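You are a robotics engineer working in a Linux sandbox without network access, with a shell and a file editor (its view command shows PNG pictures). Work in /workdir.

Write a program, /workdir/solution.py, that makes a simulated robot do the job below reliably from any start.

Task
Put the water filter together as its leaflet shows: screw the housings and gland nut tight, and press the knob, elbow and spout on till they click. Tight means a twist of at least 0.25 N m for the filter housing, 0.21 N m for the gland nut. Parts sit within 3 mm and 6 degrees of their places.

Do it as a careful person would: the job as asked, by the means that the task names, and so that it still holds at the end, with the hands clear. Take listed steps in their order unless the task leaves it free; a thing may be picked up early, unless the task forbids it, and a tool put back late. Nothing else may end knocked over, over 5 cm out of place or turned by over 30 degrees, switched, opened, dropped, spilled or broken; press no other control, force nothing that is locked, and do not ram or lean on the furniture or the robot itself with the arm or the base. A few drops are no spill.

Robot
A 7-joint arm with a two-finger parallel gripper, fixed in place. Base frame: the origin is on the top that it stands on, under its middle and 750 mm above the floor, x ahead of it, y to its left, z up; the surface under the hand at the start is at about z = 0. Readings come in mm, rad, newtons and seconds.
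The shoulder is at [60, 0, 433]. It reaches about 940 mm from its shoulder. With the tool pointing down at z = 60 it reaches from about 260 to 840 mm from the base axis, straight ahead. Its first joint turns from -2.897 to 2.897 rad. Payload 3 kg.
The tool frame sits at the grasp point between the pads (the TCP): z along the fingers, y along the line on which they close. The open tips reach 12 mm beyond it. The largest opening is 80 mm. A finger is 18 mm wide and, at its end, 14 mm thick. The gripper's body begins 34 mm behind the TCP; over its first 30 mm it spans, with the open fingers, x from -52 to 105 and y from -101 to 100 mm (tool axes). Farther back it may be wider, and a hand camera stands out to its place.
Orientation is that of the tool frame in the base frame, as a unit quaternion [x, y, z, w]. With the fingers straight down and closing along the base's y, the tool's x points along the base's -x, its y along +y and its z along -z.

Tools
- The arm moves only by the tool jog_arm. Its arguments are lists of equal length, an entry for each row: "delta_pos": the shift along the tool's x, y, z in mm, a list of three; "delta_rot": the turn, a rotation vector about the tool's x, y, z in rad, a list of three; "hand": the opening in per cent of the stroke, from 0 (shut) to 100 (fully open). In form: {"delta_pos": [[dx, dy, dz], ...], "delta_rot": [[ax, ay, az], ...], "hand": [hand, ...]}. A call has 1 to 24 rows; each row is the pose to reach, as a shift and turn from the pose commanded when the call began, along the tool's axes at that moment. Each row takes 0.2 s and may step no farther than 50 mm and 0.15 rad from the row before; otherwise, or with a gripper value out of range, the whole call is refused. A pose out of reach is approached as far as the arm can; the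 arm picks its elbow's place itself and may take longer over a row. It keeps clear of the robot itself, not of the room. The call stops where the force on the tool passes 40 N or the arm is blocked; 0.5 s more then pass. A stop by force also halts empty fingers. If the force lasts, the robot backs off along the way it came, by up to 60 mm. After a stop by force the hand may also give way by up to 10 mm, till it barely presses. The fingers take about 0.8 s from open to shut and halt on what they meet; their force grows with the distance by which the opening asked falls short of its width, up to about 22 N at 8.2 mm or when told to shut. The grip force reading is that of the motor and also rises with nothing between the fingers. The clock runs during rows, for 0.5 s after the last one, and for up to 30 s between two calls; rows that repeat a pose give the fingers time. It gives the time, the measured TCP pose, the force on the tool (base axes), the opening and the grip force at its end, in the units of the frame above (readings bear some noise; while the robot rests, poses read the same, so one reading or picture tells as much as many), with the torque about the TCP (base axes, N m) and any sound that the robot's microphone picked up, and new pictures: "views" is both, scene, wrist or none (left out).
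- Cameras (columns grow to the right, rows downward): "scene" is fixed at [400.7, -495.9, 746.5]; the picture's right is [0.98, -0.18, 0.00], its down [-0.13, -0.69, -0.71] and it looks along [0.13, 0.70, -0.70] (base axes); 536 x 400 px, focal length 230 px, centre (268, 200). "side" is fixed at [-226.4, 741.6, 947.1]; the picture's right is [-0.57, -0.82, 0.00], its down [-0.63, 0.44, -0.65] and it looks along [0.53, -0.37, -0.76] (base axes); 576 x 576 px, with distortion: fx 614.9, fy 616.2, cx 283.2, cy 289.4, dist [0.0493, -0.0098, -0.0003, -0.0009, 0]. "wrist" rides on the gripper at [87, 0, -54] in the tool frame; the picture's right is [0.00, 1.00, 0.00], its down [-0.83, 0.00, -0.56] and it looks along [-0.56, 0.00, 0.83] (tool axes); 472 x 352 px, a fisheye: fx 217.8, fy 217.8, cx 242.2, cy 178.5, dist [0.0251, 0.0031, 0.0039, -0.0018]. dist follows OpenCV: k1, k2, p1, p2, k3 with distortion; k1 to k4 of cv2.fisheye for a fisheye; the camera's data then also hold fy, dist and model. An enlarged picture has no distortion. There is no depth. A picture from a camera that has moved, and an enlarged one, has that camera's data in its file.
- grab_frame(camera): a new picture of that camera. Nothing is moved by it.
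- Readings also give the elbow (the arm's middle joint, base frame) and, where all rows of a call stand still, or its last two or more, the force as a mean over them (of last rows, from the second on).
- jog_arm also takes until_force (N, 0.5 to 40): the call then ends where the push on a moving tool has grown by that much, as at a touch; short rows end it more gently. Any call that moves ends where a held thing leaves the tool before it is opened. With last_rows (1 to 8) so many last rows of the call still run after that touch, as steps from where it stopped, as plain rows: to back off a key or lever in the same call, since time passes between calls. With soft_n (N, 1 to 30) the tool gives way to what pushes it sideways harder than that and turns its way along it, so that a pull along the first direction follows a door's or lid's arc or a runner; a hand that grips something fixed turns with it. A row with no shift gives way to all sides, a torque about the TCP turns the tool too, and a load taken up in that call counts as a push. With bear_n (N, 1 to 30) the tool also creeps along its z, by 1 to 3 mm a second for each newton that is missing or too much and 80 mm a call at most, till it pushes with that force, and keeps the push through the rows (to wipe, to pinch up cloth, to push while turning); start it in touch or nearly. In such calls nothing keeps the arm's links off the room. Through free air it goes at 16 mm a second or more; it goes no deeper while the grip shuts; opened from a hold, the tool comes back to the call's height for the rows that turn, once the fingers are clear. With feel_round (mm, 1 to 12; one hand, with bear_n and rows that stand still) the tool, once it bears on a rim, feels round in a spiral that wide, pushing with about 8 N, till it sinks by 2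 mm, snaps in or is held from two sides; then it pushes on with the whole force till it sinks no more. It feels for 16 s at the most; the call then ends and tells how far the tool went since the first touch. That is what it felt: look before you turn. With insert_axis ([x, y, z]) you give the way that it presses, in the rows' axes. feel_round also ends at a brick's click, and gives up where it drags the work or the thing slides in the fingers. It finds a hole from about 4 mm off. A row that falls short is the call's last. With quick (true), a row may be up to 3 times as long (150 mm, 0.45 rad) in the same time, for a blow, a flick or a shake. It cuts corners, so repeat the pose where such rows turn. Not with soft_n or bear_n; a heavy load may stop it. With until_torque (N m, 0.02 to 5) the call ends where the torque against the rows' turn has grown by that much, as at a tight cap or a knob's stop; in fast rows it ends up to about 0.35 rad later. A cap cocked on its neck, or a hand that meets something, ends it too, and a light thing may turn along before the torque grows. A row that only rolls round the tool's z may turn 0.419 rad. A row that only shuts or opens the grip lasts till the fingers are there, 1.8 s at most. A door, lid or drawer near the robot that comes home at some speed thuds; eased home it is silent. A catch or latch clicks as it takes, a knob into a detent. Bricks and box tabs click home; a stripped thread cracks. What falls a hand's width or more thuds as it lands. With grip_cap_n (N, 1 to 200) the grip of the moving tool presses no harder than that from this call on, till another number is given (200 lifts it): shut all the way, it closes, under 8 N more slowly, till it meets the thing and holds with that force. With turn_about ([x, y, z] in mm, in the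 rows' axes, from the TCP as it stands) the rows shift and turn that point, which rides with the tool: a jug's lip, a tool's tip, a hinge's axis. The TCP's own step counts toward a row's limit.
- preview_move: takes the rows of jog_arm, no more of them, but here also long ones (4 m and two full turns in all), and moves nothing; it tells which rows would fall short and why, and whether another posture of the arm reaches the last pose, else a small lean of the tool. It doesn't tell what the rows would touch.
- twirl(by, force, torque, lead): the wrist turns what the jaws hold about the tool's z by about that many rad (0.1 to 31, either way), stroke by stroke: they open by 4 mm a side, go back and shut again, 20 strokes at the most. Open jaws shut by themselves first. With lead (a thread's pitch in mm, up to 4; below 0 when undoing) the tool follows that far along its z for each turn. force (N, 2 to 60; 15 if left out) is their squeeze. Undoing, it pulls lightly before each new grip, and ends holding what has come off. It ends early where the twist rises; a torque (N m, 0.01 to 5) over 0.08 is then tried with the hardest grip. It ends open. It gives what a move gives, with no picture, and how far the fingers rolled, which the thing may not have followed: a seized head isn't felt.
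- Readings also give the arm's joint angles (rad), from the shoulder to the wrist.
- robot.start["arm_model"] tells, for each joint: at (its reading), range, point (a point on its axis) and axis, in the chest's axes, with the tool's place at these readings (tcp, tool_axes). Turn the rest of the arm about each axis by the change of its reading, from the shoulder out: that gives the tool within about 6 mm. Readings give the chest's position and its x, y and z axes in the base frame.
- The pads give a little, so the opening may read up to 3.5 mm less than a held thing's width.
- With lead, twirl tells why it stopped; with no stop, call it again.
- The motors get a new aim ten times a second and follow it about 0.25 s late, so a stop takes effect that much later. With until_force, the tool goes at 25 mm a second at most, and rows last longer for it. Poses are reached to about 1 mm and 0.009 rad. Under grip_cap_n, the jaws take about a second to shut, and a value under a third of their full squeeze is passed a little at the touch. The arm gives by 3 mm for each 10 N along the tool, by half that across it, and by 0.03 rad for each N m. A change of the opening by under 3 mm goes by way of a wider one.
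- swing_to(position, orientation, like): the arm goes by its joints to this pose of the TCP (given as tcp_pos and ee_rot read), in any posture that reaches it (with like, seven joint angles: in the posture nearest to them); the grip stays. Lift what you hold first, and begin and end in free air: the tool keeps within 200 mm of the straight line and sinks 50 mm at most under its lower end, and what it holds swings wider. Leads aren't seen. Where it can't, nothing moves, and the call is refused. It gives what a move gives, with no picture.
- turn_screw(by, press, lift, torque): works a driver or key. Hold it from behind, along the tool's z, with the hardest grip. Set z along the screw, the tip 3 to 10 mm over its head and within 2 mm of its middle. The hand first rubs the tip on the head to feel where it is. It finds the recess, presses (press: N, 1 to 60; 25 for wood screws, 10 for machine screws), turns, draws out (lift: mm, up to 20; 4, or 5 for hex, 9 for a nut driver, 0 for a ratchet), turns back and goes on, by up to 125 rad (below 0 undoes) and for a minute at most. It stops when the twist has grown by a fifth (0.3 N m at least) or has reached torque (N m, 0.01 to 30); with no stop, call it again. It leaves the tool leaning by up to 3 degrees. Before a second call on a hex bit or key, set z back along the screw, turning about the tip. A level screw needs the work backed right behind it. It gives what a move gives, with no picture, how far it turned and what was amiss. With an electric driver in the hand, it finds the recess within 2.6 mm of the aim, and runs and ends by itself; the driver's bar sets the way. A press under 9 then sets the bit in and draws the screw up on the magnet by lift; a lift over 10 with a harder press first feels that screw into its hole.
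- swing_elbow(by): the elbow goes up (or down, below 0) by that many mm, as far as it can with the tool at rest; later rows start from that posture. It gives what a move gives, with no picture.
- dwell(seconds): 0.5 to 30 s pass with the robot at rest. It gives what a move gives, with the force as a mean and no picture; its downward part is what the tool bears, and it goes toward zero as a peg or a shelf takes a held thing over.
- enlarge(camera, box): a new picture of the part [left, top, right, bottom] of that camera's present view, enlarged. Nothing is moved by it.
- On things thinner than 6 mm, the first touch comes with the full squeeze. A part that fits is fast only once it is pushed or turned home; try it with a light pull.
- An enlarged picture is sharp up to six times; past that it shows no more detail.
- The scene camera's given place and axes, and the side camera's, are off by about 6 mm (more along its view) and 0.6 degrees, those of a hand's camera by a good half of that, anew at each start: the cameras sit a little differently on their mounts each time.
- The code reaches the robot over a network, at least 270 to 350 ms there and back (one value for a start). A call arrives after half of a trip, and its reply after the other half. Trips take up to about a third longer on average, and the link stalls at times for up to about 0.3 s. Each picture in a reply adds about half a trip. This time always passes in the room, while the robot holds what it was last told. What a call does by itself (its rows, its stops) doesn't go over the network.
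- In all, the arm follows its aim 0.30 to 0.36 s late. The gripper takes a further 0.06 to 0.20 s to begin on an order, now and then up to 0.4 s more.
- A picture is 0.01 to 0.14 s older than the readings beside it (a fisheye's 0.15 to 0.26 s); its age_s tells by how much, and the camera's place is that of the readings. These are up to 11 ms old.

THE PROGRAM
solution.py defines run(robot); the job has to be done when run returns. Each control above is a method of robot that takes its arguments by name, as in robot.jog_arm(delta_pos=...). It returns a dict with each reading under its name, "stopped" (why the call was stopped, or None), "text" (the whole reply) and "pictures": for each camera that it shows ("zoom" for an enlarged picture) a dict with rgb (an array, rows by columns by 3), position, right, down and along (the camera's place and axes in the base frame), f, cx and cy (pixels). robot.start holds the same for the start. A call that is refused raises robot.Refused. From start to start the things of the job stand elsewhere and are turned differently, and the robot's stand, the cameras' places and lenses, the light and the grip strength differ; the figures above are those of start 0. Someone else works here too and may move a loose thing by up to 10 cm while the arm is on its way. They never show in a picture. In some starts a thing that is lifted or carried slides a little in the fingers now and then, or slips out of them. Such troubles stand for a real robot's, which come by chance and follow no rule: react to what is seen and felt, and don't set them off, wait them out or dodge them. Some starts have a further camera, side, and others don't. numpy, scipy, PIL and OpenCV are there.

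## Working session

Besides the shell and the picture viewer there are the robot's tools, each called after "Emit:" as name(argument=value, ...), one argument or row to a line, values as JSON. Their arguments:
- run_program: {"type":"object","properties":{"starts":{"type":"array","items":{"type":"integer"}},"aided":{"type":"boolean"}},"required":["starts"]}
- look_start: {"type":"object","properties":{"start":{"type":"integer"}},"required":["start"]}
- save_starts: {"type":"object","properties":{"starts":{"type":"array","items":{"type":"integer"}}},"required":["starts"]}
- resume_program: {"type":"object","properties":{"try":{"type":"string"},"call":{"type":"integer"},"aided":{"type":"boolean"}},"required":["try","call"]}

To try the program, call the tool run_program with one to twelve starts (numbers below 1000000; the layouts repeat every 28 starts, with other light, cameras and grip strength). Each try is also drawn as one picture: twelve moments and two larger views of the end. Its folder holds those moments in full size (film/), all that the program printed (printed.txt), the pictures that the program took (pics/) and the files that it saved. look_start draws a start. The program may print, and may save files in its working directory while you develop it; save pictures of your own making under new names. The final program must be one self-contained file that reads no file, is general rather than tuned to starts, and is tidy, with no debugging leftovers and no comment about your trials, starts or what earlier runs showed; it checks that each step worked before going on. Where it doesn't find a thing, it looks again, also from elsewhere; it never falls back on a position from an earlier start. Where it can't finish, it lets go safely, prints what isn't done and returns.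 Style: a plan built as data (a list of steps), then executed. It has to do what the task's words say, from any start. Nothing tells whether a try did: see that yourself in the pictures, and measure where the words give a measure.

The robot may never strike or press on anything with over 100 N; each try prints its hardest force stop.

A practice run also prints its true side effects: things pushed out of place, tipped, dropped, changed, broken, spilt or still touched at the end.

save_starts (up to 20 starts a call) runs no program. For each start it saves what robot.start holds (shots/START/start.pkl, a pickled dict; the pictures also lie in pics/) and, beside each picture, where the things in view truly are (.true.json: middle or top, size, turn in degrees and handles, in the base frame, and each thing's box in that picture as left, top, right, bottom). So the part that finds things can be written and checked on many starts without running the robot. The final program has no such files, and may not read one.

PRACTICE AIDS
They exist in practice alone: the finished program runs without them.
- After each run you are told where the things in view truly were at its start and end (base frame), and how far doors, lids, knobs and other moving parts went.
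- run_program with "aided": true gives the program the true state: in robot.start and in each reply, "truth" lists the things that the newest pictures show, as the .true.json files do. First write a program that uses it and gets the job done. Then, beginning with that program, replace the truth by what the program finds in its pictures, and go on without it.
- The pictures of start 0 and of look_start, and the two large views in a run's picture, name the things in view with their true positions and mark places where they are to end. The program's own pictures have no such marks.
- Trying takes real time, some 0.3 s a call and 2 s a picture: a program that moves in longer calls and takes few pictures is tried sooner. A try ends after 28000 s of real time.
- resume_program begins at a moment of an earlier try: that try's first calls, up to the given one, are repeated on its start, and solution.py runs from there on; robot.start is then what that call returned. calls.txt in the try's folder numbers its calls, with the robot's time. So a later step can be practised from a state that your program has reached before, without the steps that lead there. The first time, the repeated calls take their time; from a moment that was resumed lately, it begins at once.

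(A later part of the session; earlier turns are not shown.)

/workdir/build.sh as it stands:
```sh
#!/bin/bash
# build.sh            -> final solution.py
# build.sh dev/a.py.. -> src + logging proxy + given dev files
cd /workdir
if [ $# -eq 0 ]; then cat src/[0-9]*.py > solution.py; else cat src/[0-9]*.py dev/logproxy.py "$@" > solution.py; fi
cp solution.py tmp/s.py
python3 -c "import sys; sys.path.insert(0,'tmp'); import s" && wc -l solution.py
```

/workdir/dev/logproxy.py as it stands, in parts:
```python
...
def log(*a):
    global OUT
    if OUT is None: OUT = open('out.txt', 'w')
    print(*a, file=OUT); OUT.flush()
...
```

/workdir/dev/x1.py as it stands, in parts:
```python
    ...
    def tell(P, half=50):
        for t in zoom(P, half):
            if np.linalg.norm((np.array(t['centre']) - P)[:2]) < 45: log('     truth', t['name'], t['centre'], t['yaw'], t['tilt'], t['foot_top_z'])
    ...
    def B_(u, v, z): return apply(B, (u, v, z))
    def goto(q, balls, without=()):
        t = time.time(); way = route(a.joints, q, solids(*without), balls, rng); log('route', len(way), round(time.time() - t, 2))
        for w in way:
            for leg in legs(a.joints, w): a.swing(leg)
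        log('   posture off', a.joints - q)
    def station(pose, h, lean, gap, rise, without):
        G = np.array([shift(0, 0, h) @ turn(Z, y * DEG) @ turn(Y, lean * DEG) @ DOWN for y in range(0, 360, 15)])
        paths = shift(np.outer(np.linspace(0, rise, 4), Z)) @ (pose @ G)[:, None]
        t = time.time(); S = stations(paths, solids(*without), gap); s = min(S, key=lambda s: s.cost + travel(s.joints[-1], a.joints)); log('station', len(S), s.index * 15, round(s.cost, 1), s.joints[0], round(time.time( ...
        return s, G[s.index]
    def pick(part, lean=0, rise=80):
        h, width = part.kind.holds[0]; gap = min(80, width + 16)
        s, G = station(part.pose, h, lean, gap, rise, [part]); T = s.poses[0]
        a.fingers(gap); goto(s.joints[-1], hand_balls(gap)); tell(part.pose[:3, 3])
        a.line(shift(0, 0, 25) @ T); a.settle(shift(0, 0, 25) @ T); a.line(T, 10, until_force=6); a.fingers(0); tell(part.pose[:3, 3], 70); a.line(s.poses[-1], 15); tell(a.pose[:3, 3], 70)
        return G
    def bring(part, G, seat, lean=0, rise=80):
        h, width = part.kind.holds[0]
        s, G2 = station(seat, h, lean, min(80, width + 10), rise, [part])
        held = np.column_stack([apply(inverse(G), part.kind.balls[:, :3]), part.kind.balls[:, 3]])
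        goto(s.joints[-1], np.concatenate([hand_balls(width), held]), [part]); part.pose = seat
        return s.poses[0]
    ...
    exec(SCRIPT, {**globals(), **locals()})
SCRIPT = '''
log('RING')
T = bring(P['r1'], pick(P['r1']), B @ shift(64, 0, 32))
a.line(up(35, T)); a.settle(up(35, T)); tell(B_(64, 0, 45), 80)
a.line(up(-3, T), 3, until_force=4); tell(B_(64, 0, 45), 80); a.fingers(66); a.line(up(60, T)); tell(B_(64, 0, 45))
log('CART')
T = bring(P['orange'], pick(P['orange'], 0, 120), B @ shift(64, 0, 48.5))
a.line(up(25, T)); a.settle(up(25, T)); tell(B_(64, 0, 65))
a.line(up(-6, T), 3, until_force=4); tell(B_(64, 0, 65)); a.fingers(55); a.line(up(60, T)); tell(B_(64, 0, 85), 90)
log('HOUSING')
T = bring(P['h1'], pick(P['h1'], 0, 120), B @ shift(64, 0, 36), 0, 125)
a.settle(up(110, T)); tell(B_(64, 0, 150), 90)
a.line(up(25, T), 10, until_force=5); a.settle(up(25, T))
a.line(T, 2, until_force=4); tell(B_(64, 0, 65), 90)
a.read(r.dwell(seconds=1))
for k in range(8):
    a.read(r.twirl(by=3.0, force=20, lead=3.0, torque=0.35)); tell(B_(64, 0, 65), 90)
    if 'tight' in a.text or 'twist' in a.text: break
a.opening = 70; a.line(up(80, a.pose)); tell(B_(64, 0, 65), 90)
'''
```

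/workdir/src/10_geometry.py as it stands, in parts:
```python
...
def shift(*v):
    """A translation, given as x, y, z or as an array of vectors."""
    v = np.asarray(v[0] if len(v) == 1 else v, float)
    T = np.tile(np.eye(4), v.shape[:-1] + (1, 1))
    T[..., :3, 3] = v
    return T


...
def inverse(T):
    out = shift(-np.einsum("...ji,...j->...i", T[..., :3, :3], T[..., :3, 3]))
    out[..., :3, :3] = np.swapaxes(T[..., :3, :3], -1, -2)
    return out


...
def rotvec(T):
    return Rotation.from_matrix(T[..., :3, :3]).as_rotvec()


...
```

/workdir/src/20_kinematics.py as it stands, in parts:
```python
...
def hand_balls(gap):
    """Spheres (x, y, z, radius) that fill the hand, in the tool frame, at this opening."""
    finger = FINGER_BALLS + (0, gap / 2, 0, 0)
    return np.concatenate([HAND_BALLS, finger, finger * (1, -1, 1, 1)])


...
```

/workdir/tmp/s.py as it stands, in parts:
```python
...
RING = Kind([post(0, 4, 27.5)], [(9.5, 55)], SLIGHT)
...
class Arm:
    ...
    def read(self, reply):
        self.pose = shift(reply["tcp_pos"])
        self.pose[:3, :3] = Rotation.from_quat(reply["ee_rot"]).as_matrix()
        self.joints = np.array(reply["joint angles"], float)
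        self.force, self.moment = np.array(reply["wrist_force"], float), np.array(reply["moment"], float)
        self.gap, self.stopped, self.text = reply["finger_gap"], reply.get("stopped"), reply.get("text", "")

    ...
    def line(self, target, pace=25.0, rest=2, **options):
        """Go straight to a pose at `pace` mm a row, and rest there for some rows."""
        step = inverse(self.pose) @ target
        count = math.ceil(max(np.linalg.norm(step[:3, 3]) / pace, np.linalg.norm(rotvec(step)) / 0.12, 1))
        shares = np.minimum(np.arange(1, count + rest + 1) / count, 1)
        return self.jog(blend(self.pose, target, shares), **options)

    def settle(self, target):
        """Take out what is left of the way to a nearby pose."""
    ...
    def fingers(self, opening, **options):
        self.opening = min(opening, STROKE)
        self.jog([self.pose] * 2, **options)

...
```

```bash
cd /workdir && cat $(ls -d runs/* | tail -1)/out.txt | cut -c1-420
```

```text
RING
station 160 210 2.2 [ 0.15  0.69  0.18  2.65 -2.6   0.22 -0.76] 0.07
  #1 jog_arm {'n': 2, 'd': [0.0, 0.0, 0.0], 'r': [0.0, 0.0, 0.0], 'h': 71.0} -> t1.5 p[478.3, 81.7, 313.5] F[0.7, -0.8, -0.8] M[0.01, -0.01, -0.01] g71.0/0.1  ['mean force: [0.01, 0.26, 0.06]']
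route 1 0.02
  #2 swing_to {'position': [227.0, 121.0, 107.5]} -> t6.0 p[227.1, 121.3, 107.7] F[0.4, 0.2, 0.5] M[-0.02, 0.03, 0.02] g71.0/0.0  
   posture off [-0.02 -0.    0.01  0.01  0.04  0.01 -0.06]
     truth seal ring [227.0, 121.0, 20.0] -91.0 0 [18.0, 22.0]
  #4 jog_arm {'n': 5, 'd': [-0.1, 0.1, 55.2], 'r': [0.001, 0.002, 0.005], 'h': 71.0} -> t8.4 p[226.5, 119.9, 51.8] F[1.2, 0.1, 0.1] M[-0.02, 0.01, -0.01] g71.0/0.1  ['mean force: [0.25, 0.01, -0.92]']
  #5 jog_arm {'n': 3, 'd': [1.0, -0.7, -0.7], 'r': [-0.003, -0.005, -0.006], 'h': 71.0} -> t10.0 p[227.2, 121.3, 51.9] F[-0.3, -0.2, -0.4] M[-0.02, 0.0, 0.04] g71.0/0.0  ['mean force: [-0.44, -0.18, 0.17]']
  #6 jog_arm {'n': 3, 'd': [-0.3, 0.2, -0.6], 'r': [0.004, 0.007, 0.005], 'h': 71.0} -> t11.7 p[226.9, 121.1, 53.7] F[0.1, -0.3, -0.6] M[0.01, 0.0, 0.0] g71.0/0.1  ['mean force: [0.06, -0.28, 0.02]']
  #7 jog_arm {'n': 3, 'd': [0.0, 0.1, 1.2], 'r': [-0.001, -0.004, -0.006], 'h': 71.0} -> t13.3 p[226.8, 121.3, 52.8] F[-0.3, 0.0, 0.8] M[0.02, 0.0, 0.01] g71.0/0.1  ['mean force: [-0.12, -0.13, 0.07]']
  #8 jog_arm {'n': 5, 'd': [-0.1, 0.4, 25.3], 'r': [-0.001, -0.004, 0.005], 'h': 71.0, 'until_force': 6} -> t15.7 p[227.4, 121.4, 27.4] F[-1.7, -0.8, -0.5] M[0.0, 0.01, -0.02] g71.0/0.0  ['mean force: [-0.1, 0.25, -0.22]']
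  #9 jog_arm {'n': 2, 'd': [0.0, -0.0, 0.0], 'r': [0.0, 0.0, 0.0], 'h': 0.0} -> t18.0 p[227.4, 121.4, 27.4] F[1.1, -0.3, 0.4] M[-0.01, -0.02, -0.01] g53.5/33.1  ['mean force: [-0.09, 0.09, 0.08]']
     truth seal ring [227.0, 121.0, 21.0] -91.0 0 [18.0, 23.0]
  #11 jog_arm {'n': 8, 'd': [-0.8, -0.2, -80.1], 'r': [-0.005, 0.003, -0.004], 'h': 0.0} -> t21.1 p[227.1, 122.1, 105.7] F[1.0, 0.1, -0.6] M[-0.02, 0.01, 0.04] g53.5/33.3  ['mean force: [-0.02, -0.12, 0.18]']
     truth seal ring [226.0, 122.0, 99.0] -91.0 1 [97.0, 102.0]
```

```bash
cd /workdir && python3 - <<'E'
s=open('dev/x1.py').read()
a=s.index("SCRIPT = '''")
head=s[:a]
open('dev/xhead.py','w').write(head)
open('dev/x1.py','w').write("""SCRIPT = '''
s, G = station(P['r1'].pose, 11, 0, 70, 80, [P['r1']]); goto(s.joints[-1], hand_balls(80))
def raw(d, w=(0,0,0), n=1, rest=2):
    rows = [[x * min(1, (i + 1) / n) for x in d] for i in range(n + rest)]; rot = [[x * min(1, (i + 1) / n) for x in w] for i in range(n + rest)]
    before = a.pose
    a.read(robot.jog_arm(delta_pos=rows, delta_rot=rot, hand=[100] * len(rows))); st = inverse(before) @ a.pose
    log('raw', d, w, n, rest, '->', st[:3, 3], rotvec(st) * 1000, a.joints.round(3).tolist())
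for k in range(3): raw((0,0,0))
for d in (.3, .3, .3, -.3, -.3, -.3, 1, 1, -1, -1, 3, -3): raw((d, 0, 0))
for d in (.3, .3, .3, -.3, -.3, -.3, 1, 1, -1, -1, 3, -3): raw((0, 0, d))
for d in (.003, .003, -.003, -.003, .01, -.01): raw((0, 0, 0), (0, d, 0))
raw((0,0,30), n=2, rest=0)
for k in range(3): raw((0,0,0))
raw((0,0,-30), n=2, rest=6)
for k in range(2): raw((0,0,0))
log('RING')
RING.holds[0] = (11, 55)
T = bring(P['r1'], pick(P['r1']), B @ shift(64, 0, 34))
a.line(up(35, T)); a.settle(up(35, T)); tell(B_(64, 0, 45), 80)
a.line(up(-5, T), 3, until_force=4); tell(B_(64, 0, 45), 80); a.fingers(66); a.line(up(60, T)); tell(B_(64, 0, 45))
log('CART')
T = bring(P['orange'], pick(P['orange'], 0, 120), B @ shift(64, 0, 48.5))
a.line(up(25, T)); a.settle(up(25, T)); tell(B_(64, 0, 65))
a.line(up(-6, T), 3, until_force=4); tell(B_(64, 0, 65)); a.fingers(55); a.line(up(60, T)); tell(B_(64, 0, 85), 90)
log('HOUSING')
T = bring(P['h1'], pick(P['h1'], 0, 120), B @ shift(64, 0, 36), 0, 125)
a.settle(up(110, T)); tell(B_(64, 0, 150), 90)
a.line(up(25, T), 10, until_force=5); a.settle(up(25, T))
a.line(T, 2, until_force=4); tell(B_(64, 0, 65), 90)
a.read(r.dwell(seconds=1))
for k in range(8):
    a.read(r.twirl(by=3.0, force=20, lead=3.0, torque=0.35)); tell(B_(64, 0, 65), 90)
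    if 'tight' in a.text or 'twist' in a.text: break
a.opening = 70; a.line(up(80, a.pose)); tell(B_(64, 0, 65), 90)
'''
""")
E
./build.sh dev/xhead.py dev/x1.py
cat > last.sh <<'E'
#!/bin/bash
# print out.txt of the newest run (or given run number)
if [ -n "$1" ]; then d=$(ls -d /workdir/runs/$1*); else d=$(ls -d /workdir/runs/* | tail -1); fi
cat $d/out.txt | cut -c1-${W:-400}
E
chmod +x last.sh
sed -i "s/extra = \[l for l in r\['text'\].split('\\\\n') if l.split(':')\[0\] not in KEYS/extra = [l for l in r['text'].split('\\\\n') if l.split(':')[0] not in KEYS + ('mean force',)/" dev/logproxy.py; grep -n "extra =" dev/logproxy.py; ./build.sh dev/xhead.py dev/x1.py
```

```text
624 solution.py
27:                extra = [l for l in r['text'].split('\n') if l.split(':')[0] not in KEYS + ('mean force',) and 'joints allow a turn' not in l]
624 solution.py
```

Emit:
run_program(
  starts=[12],
  aided=true,
)

```text
start 12: the program ran to its end; ended at 340 s after 129 calls; force stops 0; side effects: none; picture: runs/012_start12/film.png
truly, at the start (base frame, mm): seal ring middle [227.0, 121.0, 20.0], turned -91.0 degrees; white cartridge middle [363.0, 490.0, 43.0], turned 5.0 degrees; seal ring middle [225.0, 41.0, 20.0], turned -91.0 degrees; black cartridge middle [10.0, 481.0, 43.0], turned 140.0 degrees; seal ring middle [224.0, -39.0, 20.0], turned -91.0 degrees; orange cartridge middle [163.0, 708.0, 43.0], turned 89.0 degrees; valve spindle middle [410.0, -113.0, 22.0], turned -118.0 degrees; filter housing middle [189.0, 798.0, 60.0], turned 76.0 degrees; filter housing middle [376.0, 714.0, 60.0], turned -127.0 degrees; filter housing middle [107.0, 502.0, 60.0], turned -71.0 degrees; gland nut middle [340.0, -116.0, 7.0], turned -111.0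 degrees; valve knob middle [480.0, 114.0, 10.0], turned -85.0 degrees; swivel spout middle [389.0, -4.0, 86.0], turned 179.0 degrees; inlet elbow middle [257.0, -126.0, 8.0], turned -95.0 degrees; filter parts board middle [308.0, 39.0, 22.0], turned -91.0 degrees; water filter leaflet middle [549.0, 423.0, 133.0], turned -97.0 degrees
truly, at the end (base frame, mm): seal ring middle [265.0, 296.0, 34.0], turned -167.0 degrees; white cartridge middle [363.0, 490.0, 43.0], turned 5.0 degrees; seal ring middle [225.0, 41.0, 20.0], turned -91.0 degrees; black cartridge middle [10.0, 481.0, 43.0], turned 140.0 degrees; seal ring middle [224.0, -39.0, 20.0], turned -91.0 degrees; orange cartridge middle [264.0, 295.0, 91.0], turned 29.0 degrees; valve spindle middle [410.0, -113.0, 22.0], turned -118.0 degrees; filter housing middle [189.0, 798.0, 60.0], turned 76.0 degrees; filter housing middle [376.0, 714.0, 60.0], turned -127.0 degrees; filter housing middle [265.0, 295.0, 96.0], turned -83.0 degrees; gland nut middle [340.0, -116.0, 7.0], turned -111.0 degrees; valve knob middle [480.0, 114.0, 10.0], turned -85.0 degrees; swivel spout middle [389.0, -4.0, 86.0], turned 179.0 degrees; inlet elbow middle [257.0, -126.0, 8.0], turned -95.0 degrees; filter base middle [265.0, 359.0, 32.0], turned -90.0 degrees; water filter leaflet middle [549.0, 423.0, 133.0], turned -97.0 degrees
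```

```bash
cd /workdir && ./last.sh
```

```text
station 160 210 2.0 [ 0.15  0.69  0.18  2.65 -2.6   0.22 -0.76] 0.08
route 1 0.02
  #1 swing_to {'position': [227.0, 121.0, 109.0]} -> t4.4 p[226.8, 120.7, 108.4] F[0.3, -0.1, -0.2] M[0.01, -0.02, -0.04] g79.9/0.1  
   posture off [-0.03 -0.    0.01  0.01  0.04  0.01 -0.06]
raw (0, 0, 0) (0, 0, 0) 1 2 -> [ 0.22  0.01 -0.  ] [ 0.   -0.    1.93] [0.298, 0.354, 0.035, 2.805, -2.407, 0.021, -0.927]
raw (0, 0, 0) (0, 0, 0) 1 2 -> [ 0. -0.  0.] [0. 0. 0.] [0.298, 0.354, 0.035, 2.805, -2.407, 0.021, -0.927]
raw (0, 0, 0) (0, 0, 0) 1 2 -> [ 0. -0.  0.] [0. 0. 0.] [0.298, 0.354, 0.035, 2.805, -2.407, 0.021, -0.927]
raw (0.3, 0, 0) (0, 0, 0) 1 2 -> [ 0.01 -0.22 -1.1 ] [0. 0. 0.] [0.304, 0.349, 0.03, 2.806, -2.403, 0.017, -0.93]
raw (0.3, 0, 0) (0, 0, 0) 1 2 -> [0.88 0.28 0.1 ] [0. 0. 0.] [0.307, 0.351, 0.024, 2.805, -2.402, 0.016, -0.934]
raw (0.3, 0, 0) (0, 0, 0) 1 2 -> [0. 0. 0.] [0. 0. 0.] [0.307, 0.351, 0.024, 2.805, -2.402, 0.016, -0.934]
raw (-0.3, 0, 0) (0, 0, 0) 1 2 -> [0. 0. 0.] [0. 0. 0.] [0.307, 0.351, 0.024, 2.805, -2.402, 0.016, -0.934]
raw (-0.3, 0, 0) (0, 0, 0) 1 2 -> [0. 0. 0.] [0. 0. 0.] [0.307, 0.351, 0.024, 2.805, -2.402, 0.016, -0.934]
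raw (-0.3, 0, 0) (0, 0, 0) 1 2 -> [-0.78 -0.45  0.8 ] [0. 0. 0.] [0.298, 0.354, 0.035, 2.805, -2.407, 0.021, -0.927]
raw (1, 0, 0) (0, 0, 0) 1 2 -> [1.   0.46 0.1 ] [0. 0. 0.] [0.3, 0.354, 0.031, 2.803, -2.405, 0.019, -0.93]
raw (1, 0, 0) (0, 0, 0) 1 2 -> [ 0.92  0.41 -0.2 ] [0. 0. 0.] [0.307, 0.354, 0.024, 2.8, -2.4, 0.016, -0.935]
raw (-1, 0, 0) (0, 0, 0) 1 2 -> [-0.87 -0.5  -0.9 ] [0. 0. 0.] [0.309, 0.349, 0.024, 2.805, -2.398, 0.014, -0.935]
raw (-1, 0, 0) (0, 0, 0) 1 2 -> [-0.95 -0.55  0.9 ] [0. 0. 0.] [0.3, 0.354, 0.033, 2.805, -2.403, 0.019, -0.929]
raw (3, 0, 0) (0, 0, 0) 1 2 -> [ 3.2   0.46 -0.6 ] [0. 0. 0.] [0.318, 0.353, 0.016, 2.8, -2.391, 0.01, -0.942]
raw (-3, 0, 0) (0, 0, 0) 1 2 -> [-2.94 -0.31 -0.1 ] [0. 0. 0.] [0.304, 0.351, 0.03, 2.806, -2.402, 0.017, -0.932]
raw (0, 0, 0.3) (0, 0, 0) 1 2 -> [0. 0. 0.] [0. 0. 0.] [0.304, 0.351, 0.03, 2.806, -2.4, 0.017, -0.932]
raw (0, 0, 0.3) (0, 0, 0) 1 2 -> [-0.22 -0.02  1.1 ] [0. 0. 0.] [0.298, 0.354, 0.037, 2.805, -2.405, 0.021, -0.929]
raw (0, 0, 0.3) (0, 0, 0) 1 2 -> [ 0. -0.  0.] [0. 0. 0.] [0.298, 0.354, 0.037, 2.805, -2.405, 0.021, -0.929]
raw (0, 0, -0.3) (0, 0, 0) 1 2 -> [ 0. -0.  0.] [0. 0. 0.] [0.298, 0.354, 0.037, 2.805, -2.405, 0.021, -0.929]
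raw (0, 0, -0.3) (0, 0, 0) 1 2 -> [ 0. -0.  0.] [0. 0. 0.] [0.298, 0.354, 0.037, 2.805, -2.405, 0.021, -0.929]
raw (0, 0, -0.3) (0, 0, 0) 1 2 -> [-0.05  0.09 -0.9 ] [0. 0. 0.] [0.304, 0.351, 0.031, 2.806, -2.402, 0.017, -0.932]
raw (0, 0, 1) (0, 0, 0) 1 2 -> [ 0.1  -0.17  0.9 ] [0. 0. 0.] [0.297, 0.354, 0.037, 2.805, -2.405, 0.021, -0.929]
raw (0, 0, 1) (0, 0, 0) 1 2 -> [-0.23  0.79  1.1 ] [0. 0. 0.] [0.286, 0.361, 0.044, 2.803, -2.412, 0.026, -0.925]
raw (0, 0, -1) (0, 0, 0) 1 2 -> [-0.29  0.3  -0.8 ] [0. 0. 0.] [0.291, 0.356, 0.038, 2.805, -2.409, 0.023, -0.929]
raw (0, 0, -1) (0, 0, 0) 1 2 -> [ 0.6  -1.04 -1.1 ] [0. 0. 0.] [0.3, 0.353, 0.033, 2.805, -2.402, 0.019, -0.932]
raw (0, 0, 3) (0, 0, 0) 1 2 -> [ 0.14 -0.04  3.4 ] [0. 0. 0.] [0.284, 0.367, 0.051, 2.8, -2.412, 0.03, -0.922]
raw (0, 0, -3) (0, 0, 0) 1 2 -> [-0.77  0.14 -3.4 ] [0. 0. 0.] [0.3, 0.351, 0.033, 2.808, -2.402, 0.019, -0.932]
raw (0, 0, 0) (0, 0.003, 0) 1 2 -> [0.09 0.05 0.  ] [0. 0. 0.] [0.3, 0.351, 0.033, 2.808, -2.402, 0.019, -0.932]
raw (0, 0, 0) (0, 0.003, 0) 1 2 -> [-0.04 -0.14  0.3 ] [-3.49  5.28  0.01] [0.283, 0.349, 0.052, 2.81, -2.412, 0.031, -0.92]
raw (0, 0, 0) (0, -0.003, 0) 1 2 -> [0.09 0.05 0.  ] [0. 0. 0.] [0.283, 0.349, 0.052, 2.81, -2.412, 0.031, -0.92]
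raw (0, 0, 0) (0, -0.003, 0) 1 2 -> [0.09 0.05 0.1 ] [ 4.   -7.21 -0.01] [0.297, 0.353, 0.037, 2.806, -2.402, 0.021, -0.934]
raw (0, 0, 0) (0, 0.01, 0) 1 2 -> [ 0.9   0.64 -0.1 ] [ 4.62 13.66  0.  ] [0.253, 0.353, 0.077, 2.806, -2.433, 0.033, -0.908]
raw (0, 0, 0) (0, -0.01, 0) 1 2 -> [ 0.05 -0.09  0.  ] [ -4.62 -13.66  -0.  ] [0.298, 0.353, 0.033, 2.805, -2.398, 0.019, -0.937]
raw (0, 0, 30) (0, 0, 0) 2 0 -> [ 0.28 -1.2  31.  ] [0. 0. 0.] [0.187, 0.489, 0.147, 2.749, -2.477, 0.113, -0.869]
raw (0, 0, 0) (0, 0, 0) 1 2 -> [ 0. -0.  0.] [0. 0. 0.] [0.187, 0.489, 0.147, 2.751, -2.477, 0.115, -0.869]
raw (0, 0, 0) (0, 0, 0) 1 2 -> [ 0. -0.  0.] [0. 0. 0.] [0.187, 0.489, 0.147, 2.751, -2.477, 0.115, -0.869]
raw (0, 0, 0) (0, 0, 0) 1 2 -> [ 0. -0.  0.] [0. 0. 0.] [0.187, 0.489, 0.147, 2.751, -2.477, 0.115, -0.869]
raw (0, 0, -30) (0, 0, 0) 2 6 -> [ -1.33   0.82 -30.  ] [0. 0. 0.] [0.283, 0.356, 0.045, 2.806, -2.398, 0.026, -0.942]
raw (0, 0, 0) (0, 0, 0) 1 2 -> [-0.   0.  -0.1] [0. 0. 0.] [0.283, 0.356, 0.045, 2.806, -2.398, 0.026, -0.942]
raw (0, 0, 0) (0, 0, 0) 1 2 -> [ 0.09  0.05 -0.  ] [0. 0. 0.] [0.283, 0.356, 0.045, 2.806, -2.398, 0.026, -0.942]
RING
station 160 210 2.1 [ 0.12  0.69  0.2   2.66 -2.57  0.23 -0.81] 0.08
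  #2 jog_arm {'n': 2, 'd': [0.0, -0.0, 0.0], 'r': [0.0, 0.0, 0.0], 'h': 71.0} -> t70.0 p[226.8, 120.9, 107.9] F[0.2, 0.1, 0.2] M[0.0, 0.0, -0.03] g70.9/0.1  
route 1 0.01
  #3 swing_to {'position': [227.0, 121.0, 109.0]} -> t71.2 p[226.6, 120.8, 108.8] F[-0.2, -0.1, -0.2] M[0.01, 0.02, -0.04] g70.9/0.1  
   posture off [ 0.   -0.   -0.    0.    0.01  0.   -0.01]
     truth seal ring [227.0, 121.0, 20.0] -91.0 0 [18.0, 22.0]
  #5 jog_arm {'n': 5, 'd': [0.6, -0.1, 54.8], 'r': [0.001, 0.002, 0.0], 'h': 71.0} -> t73.7 p[228.1, 122.1, 53.5] F[-0.7, 0.4, 0.2] M[0.02, 0.0, 0.0] g70.9/0.0  
  #6 jog_arm {'n': 3, 'd': [-1.5, 0.4, -0.5], 'r': [0.001, 0.002, 0.0], 'h': 71.0} -> t75.3 p[227.1, 120.7, 53.7] F[0.3, -1.5, -0.2] M[0.01, 0.03, 0.0] g70.9/0.1  
  #7 jog_arm {'n': 3, 'd': [0.1, -0.3, -0.3], 'r': [-0.003, -0.011, 0.0], 'h': 71.0} -> t76.9 p[226.3, 120.8, 54.6] F[-0.1, 0.4, -0.2] M[-0.02, -0.01, 0.04] g70.9/0.0  
  #8 jog_arm {'n': 3, 'd': [0.7, 0.2, 0.6], 'r': [0.001, 0.002, 0.0], 'h': 71.0} -> t78.4 p[227.2, 120.9, 53.5] F[-0.1, -0.6, -0.6] M[0.03, -0.03, 0.01] g70.9/0.0  
  #9 jog_arm {'n': 5, 'd': [-0.1, -0.2, 24.5], 'r': [0.001, 0.002, 0.0], 'h': 71.0, 'until_force': 6} -> t80.8 p[227.4, 120.3, 30.8] F[0.8, 0.3, 0.2] M[0.0, 0.02, 0.01] g70.9/0.0  
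  #10 jog_arm {'n': 2, 'd': [0.0, 0.0, 0.0], 'r': [0.0, 0.0, 0.0], 'h': 0.0} -> t83.0 p[227.4, 120.3, 30.7] F[0.7, -1.0, -0.6] M[-0.03, 0.04, 0.02] g53.4/33.3  
     truth seal ring [227.0, 120.0, 21.0] -92.0 1 [18.0, 23.0]
  #12 jog_arm {'n': 8, 'd': [-0.2, -0.7, -78.3], 'r': [0.001, 0.002, 0.0], 'h': 0.0} -> t86.1 p[226.7, 122.3, 109.1] F[1.3, 0.3, 0.0] M[0.02, -0.01, -0.02] g53.4/33.0  
     truth seal ring [226.0, 122.0, 99.0] -92.0 0 [97.0, 101.0]
station 160 225 3.5 [ 0.21  0.72  0.45  2.49 -1.63  0.29 -0.16] 0.13
route 1 0.01
  #14 swing_to {'position': [265.0, 296.0, 125.0]} -> t89.7 p[264.7, 296.1, 125.4] F[0.0, 0.8, 0.6] M[-0.04, 0.04, 0.03] g53.4/32.5  
   posture off [ 0.01 -0.   -0.01  0.    0.01 -0.01 -0.01]
  #15 jog_arm {'n': 4, 'd': [0.3, -0.1, 45.4], 'r': [-0.002, 0.001, 0.004], 'h': 0.0} -> t91.5 p[266.1, 295.5, 79.1] F[-0.1, -0.6, 0.2] M[0.0, 0.03, 0.0] g53.4/32.6  
  #16 jog_arm {'n': 3, 'd': [-1.1, 0.4, -0.9], 'r': [-0.003, 0.003, -0.003], 'h': 0.0} -> t93.1 p[264.1, 296.8, 80.4] F[-0.1, -0.1, -0.1] M[-0.01, 0.02, -0.01] g53.4/32.9  
  #17 jog_arm {'n': 3, 'd': [1.2, -0.1, 0.4], 'r': [0.003, -0.003, -0.003], 'h': 0.0} -> t94.6 p[265.2, 295.7, 80.1] F[-0.3, -0.3, -0.1] M[0.0, -0.01, 0.0] g53.4/33.3  
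  #18 jog_arm {'n': 3, 'd': [-0.4, -0.1, 0.1], 'r': [0.005, -0.004, 0.006], 'h': 0.0} -> t96.2 p[265.2, 295.6, 80.1] F[0.2, 0.1, -0.9] M[0.01, 0.0, 0.0] g53.4/32.8  
     truth seal ring [265.0, 296.0, 70.0] -167.0 0 [68.0, 72.0]
  #20 jog_arm {'n': 16, 'd': [-0.3, -0.2, 40.1], 'r': [0.002, 0.004, -0.003], 'h': 0.0, 'until_force': 4} -> t100.6 p[265.5, 296.7, 44.3] F[0.0, -0.6, 0.8] M[-0.06, 0.01, 0.01] g53.4/32.9 STOP stopped in row 15: the force on the tool changed by as much as was asked; the commanded pose now lies on the row's line, as far along as the tool got ["stopped in row 15: the force on the tool changed by as 
     truth seal ring [265.0, 297.0, 34.0] -167.0 0 [32.0, 37.0]
  #22 jog_arm {'n': 2, 'd': [0.0, -0.0, -0.0], 'r': [0.0, 0.0, 0.0], 'h': 66.0} -> t102.7 p[265.6, 296.7, 44.3] F[-1.0, 0.4, 0.5] M[0.0, 0.0, 0.03] g66.2/0.1  
  #23 jog_arm {'n': 5, 'd': [-0.2, 1.0, -60.7], 'r': [0.002, 0.004, -0.003], 'h': 66.0} -> t104.7 p[264.4, 295.5, 102.7] F[-0.2, -0.3, -1.4] M[-0.02, 0.0, 0.0] g66.2/0.1  
     truth seal ring [265.0, 297.0, 34.0] -167.0 0 [32.0, 36.0]
CART
station 160 210 0.7 [ 1.03  1.17  0.52  1.34 -0.68  0.81 -1.91] 0.1
  #25 jog_arm {'n': 2, 'd': [-0.0, 0.0, 0.0], 'r': [0.0, 0.0, 0.0], 'h': 50.0} -> t106.9 p[264.4, 295.5, 102.6] F[-0.3, -0.5, -0.5] M[-0.01, -0.01, 0.02] g50.3/0.1  
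route 2 0.2
  #26 swing_to {'position': [112.9, 698.47, 262.74]} -> t110.4 p[112.2, 698.4, 262.9] F[-0.3, 0.5, -0.1] M[0.03, 0.02, -0.02] g50.3/0.0  
  #27 swing_to {'position': [163.0, 708.0, 188.0]} -> t112.0 p[162.7, 707.9, 188.1] F[-0.1, -0.3, -0.1] M[-0.02, 0.01, 0.0] g50.3/0.0  
   posture off [-0.    0.    0.01  0.   -0.   -0.    0.  ]
     truth orange cartridge [163.0, 708.0, 43.0] 89.0 0 [0.0, 85.0]
  #29 jog_arm {'n': 6, 'd': [0.5, 0.1, 95.1], 'r': [-0.001, 0.002, -0.002], 'h': 50.0} -> t114.7 p[163.6, 708.4, 91.6] F[0.3, 0.4, -0.1] M[-0.01, 0.02, 0.0] g50.3/0.1  
  #30 jog_arm {'n': 3, 'd': [-0.7, 0.0, -1.4], 'r': [-0.002, -0.001, 0.0], 'h': 50.0} -> t116.3 p[162.7, 708.3, 93.6] F[0.0, -0.6, -0.5] M[0.04, -0.01, 0.03] g50.3/0.1  
  #31 jog_arm {'n': 3, 'd': [0.1, 0.4, 0.6], 'r': [-0.002, -0.001, 0.0], 'h': 50.0} -> t117.9 p[162.7, 708.3, 93.6] F[-1.2, -1.4, -0.3] M[-0.02, 0.01, -0.01] g50.3/0.0  
  #32 jog_arm {'n': 3, 'd': [0.1, 0.4, 0.6], 'r': [-0.002, -0.001, 0.0], 'h': 50.0} -> t119.4 p[163.3, 707.4, 92.8] F[0.7, 0.0, 0.5] M[-0.01, 0.0, 0.04] g50.3/0.1  
  #33 jog_arm {'n': 5, 'd': [0.1, -0.8, 24.8], 'r': [0.005, 0.003, 0.0], 'h': 50.0, 'until_force': 6} -> t121.8 p[163.5, 708.4, 68.2] F[0.5, -0.1, 0.3] M[0.01, 0.03, 0.02] g50.3/0.0  
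  #34 jog_arm {'n': 2, 'd': [0.0, -0.0, -0.0], 'r': [0.0, 0.0, 0.0], 'h': 0.0} -> t123.5 p[163.5, 708.4, 68.2] F[-0.3, 0.3, 1.6] M[0.03, -0.01, -0.01] g33.6/33.7  
     truth orange cartridge [163.0, 708.0, 43.0] 89.0 0 [0.0, 85.0]
  #36 jog_arm {'n': 10, 'd': [0.3, 0.3, -119.8], 'r': [0.002, -0.008, -0.002], 'h': 0.0} -> t126.9 p[162.8, 707.8, 188.4] F[-0.8, -1.1, -0.8] M[-0.01, -0.01, 0.01] g33.6/33.1  
     truth orange cartridge [163.0, 708.0, 163.0] 89.0 0 [120.0, 205.0]
station 160 240 0.8 [-0.52  0.95  1.12  2.64 -1.61  0.82 -0.63] 0.11
route 1 0.02
  #38 swing_to {'position': [265.0, 296.0, 196.5]} -> t131.5 p[265.0, 296.2, 196.8] F[0.3, -0.4, -0.2] M[0.01, -0.03, -0.01] g33.4/33.3  
   posture off [ 0.01 -0.03 -0.    0.    0.02 -0.03 -0.01]
  #39 jog_arm {'n': 5, 'd': [-0.0, 0.1, 55.3], 'r': [0.001, -0.002, -0.002], 'h': 0.0} -> t133.5 p[263.6, 294.8, 141.1] F[-0.7, -0.6, -0.8] M[0.05, 0.0, -0.01] g33.4/33.0  
  #40 jog_arm {'n': 3, 'd': [0.6, -1.7, -0.4], 'r': [-0.004, 0.001, -0.002], 'h': 0.0} -> t135.0 p[265.5, 296.3, 141.4] F[0.0, 0.5, -0.5] M[-0.02, -0.01, 0.01] g33.4/33.1  
  #41 jog_arm {'n': 3, 'd': [-0.3, 0.5, -0.1], 'r': [0.003, -0.003, 0.006], 'h': 0.0} -> t136.6 p[265.6, 296.3, 141.8] F[0.0, 0.2, -0.9] M[0.01, 0.01, 0.02] g33.4/32.7  
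  #42 jog_arm {'n': 3, 'd': [-0.4, 0.6, 0.3], 'r': [-0.004, 0.001, -0.002], 'h': 0.0} -> t138.2 p[265.6, 296.4, 141.7] F[0.4, -0.1, -0.6] M[0.01, -0.02, 0.01] g33.4/32.5  
     truth seal ring [265.0, 297.0, 34.0] -167.0 0 [32.0, 36.0]
     truth orange cartridge [265.0, 297.0, 116.0] 29.0 1 [73.0, 159.0]
  #44 jog_arm {'n': 13, 'd': [-0.3, 0.8, 31.2], 'r': [-0.004, 0.001, -0.002], 'h': 0.0, 'until_force': 4} -> t141.7 p[264.8, 296.1, 116.6] F[0.1, 0.3, 0.4] M[0.0, -0.03, 0.02] g33.4/32.1 STOP stopped in row 11: the force on the tool changed by as much as was asked; the commanded pose now lies on the row's line, as far along as the tool got ["stopped in row 11: the force on the tool changed by as m
     truth seal ring [265.0, 297.0, 34.0] -167.0 0 [32.0, 36.0]
     truth orange cartridge [265.0, 296.0, 91.0] 29.0 0 [48.0, 133.0]
  #46 jog_arm {'n': 2, 'd': [-0.0, 0.0, 0.0], 'r': [0.0, 0.0, 0.0], 'h': 55.0} -> t143.8 p[264.8, 296.1, 116.5] F[0.3, 0.7, 0.8] M[0.01, -0.01, 0.01] g54.6/0.0  
  #47 jog_arm {'n': 5, 'd': [0.2, 0.4, -60.0], 'r': [0.006, 0.0, -0.0], 'h': 55.0} -> t145.8 p[264.0, 296.2, 175.3] F[-0.5, -0.1, 0.9] M[0.0, -0.03, -0.01] g54.6/0.0  
     truth seal ring [265.0, 297.0, 34.0] -167.0 0 [32.0, 36.0]
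     truth orange cartridge [264.0, 296.0, 91.0] 29.0 0 [48.0, 133.0]
HOUSING
station 160 195 0.4 [ 0.42  0.95  0.94  2.21 -1.3   0.75 -1.1 ] 0.06
  #49 jog_arm {'n': 2, 'd': [-0.0, 0.0, 0.0], 'r': [0.0, 0.0, 0.0], 'h': 70.0} -> t148.0 p[264.0, 296.1, 175.2] F[0.4, -0.2, -0.4] M[0.01, 0.01, -0.01] g69.7/0.0  
route 1 0.01
  #50 swing_to {'position': [107.0, 502.0, 224.0]} -> t150.7 p[107.3, 502.2, 223.8] F[-0.4, -0.5, 0.1] M[0.02, 0.01, 0.01] g69.7/0.1  
   posture off [ 0.01 -0.02 -0.02  0.    0.03 -0.02 -0.01]
     truth filter housing [107.0, 502.0, 60.0] -71.0 0 [0.0, 120.0]
  #52 jog_arm {'n': 6, 'd': [0.1, -0.0, 94.8], 'r': [0.001, 0.004, -0.003], 'h': 70.0} -> t153.4 p[106.7, 503.2, 127.8] F[-0.7, 0.1, -0.3] M[0.0, 0.02, 0.01] g69.7/0.1  
  #53 jog_arm {'n': 3, 'd': [-0.0, 1.2, -1.2], 'r': [0.003, -0.004, 0.005], 'h': 70.0} -> t155.0 p[106.8, 501.7, 128.8] F[-1.1, 0.4, -0.4] M[0.02, -0.01, 0.01] g69.7/0.1  
  #54 jog_arm {'n': 3, 'd': [0.3, -0.2, -0.2], 'r': [-0.007, -0.005, -0.003], 'h': 70.0} -> t156.6 p[107.0, 502.0, 129.8] F[0.2, 0.0, 0.1] M[0.01, -0.04, 0.02] g69.7/0.1  
  #55 jog_arm {'n': 3, 'd': [0.0, -0.0, 0.8], 'r': [0.001, 0.006, -0.003], 'h': 70.0} -> t158.1 p[106.9, 500.9, 128.7] F[0.1, -0.6, 0.1] M[-0.01, -0.01, 0.05] g69.7/0.1  
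  #56 jog_arm {'n': 5, 'd': [0.3, -1.1, 24.7], 'r': [0.003, -0.004, 0.005], 'h': 70.0, 'until_force': 6} -> t160.4 p[107.4, 502.1, 104.3] F[0.3, -0.2, -0.3] M[-0.01, -0.05, 0.02] g69.7/0.1  
  #57 jog_arm {'n': 2, 'd': [0.0, 0.0, 0.0], 'r': [0.0, 0.0, 0.0], 'h': 0.0} -> t162.8 p[107.4, 502.1, 104.4] F[-0.8, 0.5, 0.2] M[-0.01, -0.02, 0.01] g53.9/32.8  
     truth filter housing [107.0, 502.0, 60.0] -71.0 0 [0.0, 120.0]
  #59 jog_arm {'n': 10, 'd': [-1.2, 0.4, -119.6], 'r': [0.003, 0.006, -0.003], 'h': 0.0} -> t166.4 p[106.9, 501.3, 223.9] F[0.4, 1.3, -0.7] M[0.02, 0.0, 0.01] g53.9/33.0  
     truth filter housing [107.0, 502.0, 180.0] -71.0 1 [119.0, 240.0]
station 160 300 0.8 [-0.67  1.15  1.26  2.67 -1.64  1.06 -1.72] 0.09
route 2 0.27
  #61 swing_to {'position': [244.64, 425.29, 286.99]} -> t169.3 p[244.8, 425.1, 286.8] F[0.7, -0.5, -0.7] M[-0.02, -0.03, 0.0] g53.9/33.0  
  #62 swing_to {'position': [265.0, 296.0, 265.0]} -> t171.3 p[265.5, 296.0, 265.0] F[-0.4, -0.2, -0.7] M[0.05, -0.02, -0.02] g53.9/33.4  
   posture off [-0.01 -0.02  0.   -0.    0.01 -0.02 -0.  ]
  #63 jog_arm {'n': 3, 'd': [-0.4, -0.2, 15.0], 'r': [-0.002, 0.001, -0.006], 'h': 0.0} -> t172.8 p[265.0, 295.1, 250.0] F[-0.1, -0.2, -1.0] M[-0.03, -0.01, 0.03] g53.9/33.5  
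  #64 jog_arm {'n': 3, 'd': [0.5, -0.8, 0.0], 'r': [0.002, -0.006, 0.002], 'h': 0.0} -> t174.5 p[265.1, 296.1, 249.8] F[-0.3, -0.4, -0.8] M[-0.05, 0.01, 0.0] g53.9/32.9  
  #65 jog_arm {'n': 3, 'd': [-0.1, 0.0, -0.2], 'r': [-0.001, 0.004, 0.003], 'h': 0.0} -> t176.1 p[265.1, 296.1, 249.8] F[-0.3, 0.0, -0.5] M[0.0, 0.01, -0.03] g53.9/32.9  
     truth seal ring [265.0, 297.0, 34.0] -167.0 0 [32.0, 36.0]
     truth orange cartridge [264.0, 296.0, 91.0] 29.0 0 [48.0, 133.0]
     truth filter housing [265.0, 296.0, 206.0] -56.0 0 [145.0, 266.0]
  #67 jog_arm {'n': 11, 'd': [0.2, 0.1, 84.8], 'r': [-0.001, 0.004, 0.003], 'h': 0.0, 'until_force': 5} -> t181.4 p[264.3, 295.9, 165.5] F[-0.4, 0.0, -1.4] M[-0.03, -0.02, -0.02] g53.9/32.7  
  #68 jog_arm {'n': 3, 'd': [0.7, 0.3, 0.5], 'r': [0.001, -0.004, 0.003], 'h': 0.0} -> t183.0 p[265.2, 296.0, 165.3] F[0.0, 0.5, -1.2] M[0.03, 0.01, 0.0] g53.9/33.5  
  #69 jog_arm {'n': 3, 'd': [-0.2, -0.1, 0.3], 'r': [0.001, -0.004, -0.006], 'h': 0.0} -> t184.5 p[265.3, 297.0, 165.1] F[0.5, -0.2, -0.4] M[0.03, -0.02, -0.03] g53.9/33.0  
  #70 jog_arm {'n': 3, 'd': [-0.8, 0.7, 0.1], 'r': [-0.001, 0.004, 0.003], 'h': 0.0} -> t186.1 p[265.4, 295.9, 164.8] F[0.3, -0.5, -1.2] M[-0.03, 0.0, 0.0] g53.9/32.8  
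  #71 jog_arm {'n': 15, 'd': [-0.2, -0.3, 24.8], 'r': [-0.001, 0.004, 0.003], 'h': 0.0, 'until_force': 4} -> t188.9 p[265.3, 296.0, 149.2] F[0.1, 0.9, -4.0] M[-0.06, -0.02, 0.02] g53.9/33.0 STOP stopped in row 10: the force on the tool changed by as much as was asked; the commanded pose now lies on the row's line, as far along as the tool got ["stopped in row 10: the force on the tool changed by a
     truth seal ring [265.0, 296.0, 34.0] -167.0 0 [32.0, 36.0]
     truth orange cartridge [264.0, 296.0, 91.0] 29.0 0 [48.0, 133.0]
     truth filter housing [265.0, 296.0, 105.0] -56.0 0 [45.0, 165.0]
  #73 dwell {'seconds': 1} -> t191.3 p[264.7, 296.1, 149.7] F[0.5, -0.1, -0.5] M[-0.02, -0.04, 0.01] g53.9/32.8  
  #74 twirl {'by': 3.0, 'force': 20, 'lead': 3.0, 'torque': 0.35} -> t200.3 p[263.8, 296.3, 148.1] F[0.5, 0.3, 0.0] M[0.03, 0.01, -0.02] g69.4/0.0  ['fingers rolled: 3.002', 'strokes: 2']
     truth seal ring [265.0, 296.0, 34.0] -167.0 0 [32.0, 36.0]
     truth orange cartridge [264.0, 296.0, 91.0] 29.0 0 [48.0, 133.0]
     truth filter housing [265.0, 296.0, 104.0] 131.0 0 [44.0, 164.0]
  #76 twirl {'by': 3.0, 'force': 20, 'lead': 3.0, 'torque': 0.35} -> t220.6 p[264.9, 295.7, 146.2] F[0.0, 1.1, 1.0] M[-0.04, -0.01, 0.03] g69.4/0.0  ['fingers rolled: 3.002', 'strokes: 3']
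     truth seal ring [265.0, 296.0, 34.0] -167.0 0 [32.0, 36.0]
     truth orange cartridge [264.0, 296.0, 91.0] 29.0 0 [48.0, 133.0]
     truth filter housing [265.0, 296.0, 102.0] -40.0 0 [42.0, 162.0]
  #78 twirl {'by': 3.0, 'force': 20, 'lead': 3.0, 'torque': 0.35} -> t238.3 p[264.8, 295.4, 144.8] F[-0.2, 0.2, 0.0] M[-0.01, -0.02, 0.0] g68.6/0.2  ['fingers rolled: 3.002', 'strokes: 2']
     truth seal ring [265.0, 296.0, 34.0] -167.0 0 [32.0, 36.0]
     truth orange cartridge [264.0, 296.0, 91.0] 29.0 0 [48.0, 133.0]
     truth filter housing [265.0, 296.0, 101.0] 148.0 0 [41.0, 161.0]
  #80 twirl {'by': 3.0, 'force': 20, 'lead': 3.0, 'torque': 0.35} -> t262.9 p[264.7, 295.9, 143.7] F[0.3, 0.0, 0.4] M[-0.02, 0.01, -0.01] g68.7/0.1  ['fingers rolled: 3.002', 'strokes: 3']
     truth seal ring [265.0, 296.0, 34.0] -167.0 0 [32.0, 36.0]
     truth orange cartridge [264.0, 296.0, 91.0] 29.0 0 [48.0, 133.0]
     truth filter housing [265.0, 296.0, 99.0] -24.0 0 [39.0, 159.0]
  #82 twirl {'by': 3.0, 'force': 20, 'lead': 3.0, 'torque': 0.35} -> t287.5 p[264.9, 295.8, 142.3] F[-0.5, 0.0, 1.1] M[0.02, 0.02, -0.02] g68.7/0.0  ['fingers rolled: 3.002', 'strokes: 3']
     truth seal ring [265.0, 296.0, 34.0] -167.0 0 [32.0, 36.0]
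     truth orange cartridge [264.0, 296.0, 91.0] 29.0 0 [48.0, 133.0]
     truth filter housing [265.0, 296.0, 98.0] 164.0 0 [38.0, 158.0]
  #84 twirl {'by': 3.0, 'force': 20, 'lead': 3.0, 'torque': 0.35} -> t312.4 p[265.4, 295.1, 140.9] F[-0.3, 0.2, -1.1] M[0.0, -0.01, 0.02] g68.5/0.2  ['fingers rolled: 3.002', 'strokes: 3']
     truth seal ring [265.0, 296.0, 34.0] -167.0 0 [32.0, 36.0]
     truth orange cartridge [264.0, 296.0, 91.0] 29.0 0 [48.0, 133.0]
     truth filter housing [265.0, 296.0, 97.0] -9.0 0 [37.0, 157.0]
  #86 twirl {'by': 3.0, 'force': 20, 'lead': 3.0, 'torque': 0.35} -> t336.3 p[264.7, 295.4, 139.9] F[-0.9, -0.3, -0.5] M[0.04, 0.03, -0.03] g68.4/0.1 STOP the twist at the wrist rose to the torque asked for ['fingers rolled: 1.274', 'strokes: 3', 'stopped: the twist at the wrist rose to the torque asked for']
     truth seal ring [265.0, 296.0, 34.0] -167.0 0 [32.0, 36.0]
     truth orange cartridge [264.0, 295.0, 91.0] 29.0 0 [48.0, 133.0]
     truth filter housing [265.0, 295.0, 96.0] -83.0 0 [36.0, 156.0]
  #88 jog_arm {'n': 6, 'd': [-3.1, -1.0, -79.9], 'r': [0.0, 0.0, 0.0], 'h': 70.0} -> t339.0 p[264.4, 296.4, 219.8] F[0.7, 0.0, -0.1] M[0.01, -0.01, 0.03] g70.5/0.1  
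     truth seal ring [265.0, 296.0, 34.0] -167.0 0 [32.0, 36.0]
     truth orange cartridge [264.0, 295.0, 91.0] 29.0 0 [48.0, 133.0]
     truth filter housing [265.0, 295.0, 96.0] -83.0 0 [36.0, 156.0]
```

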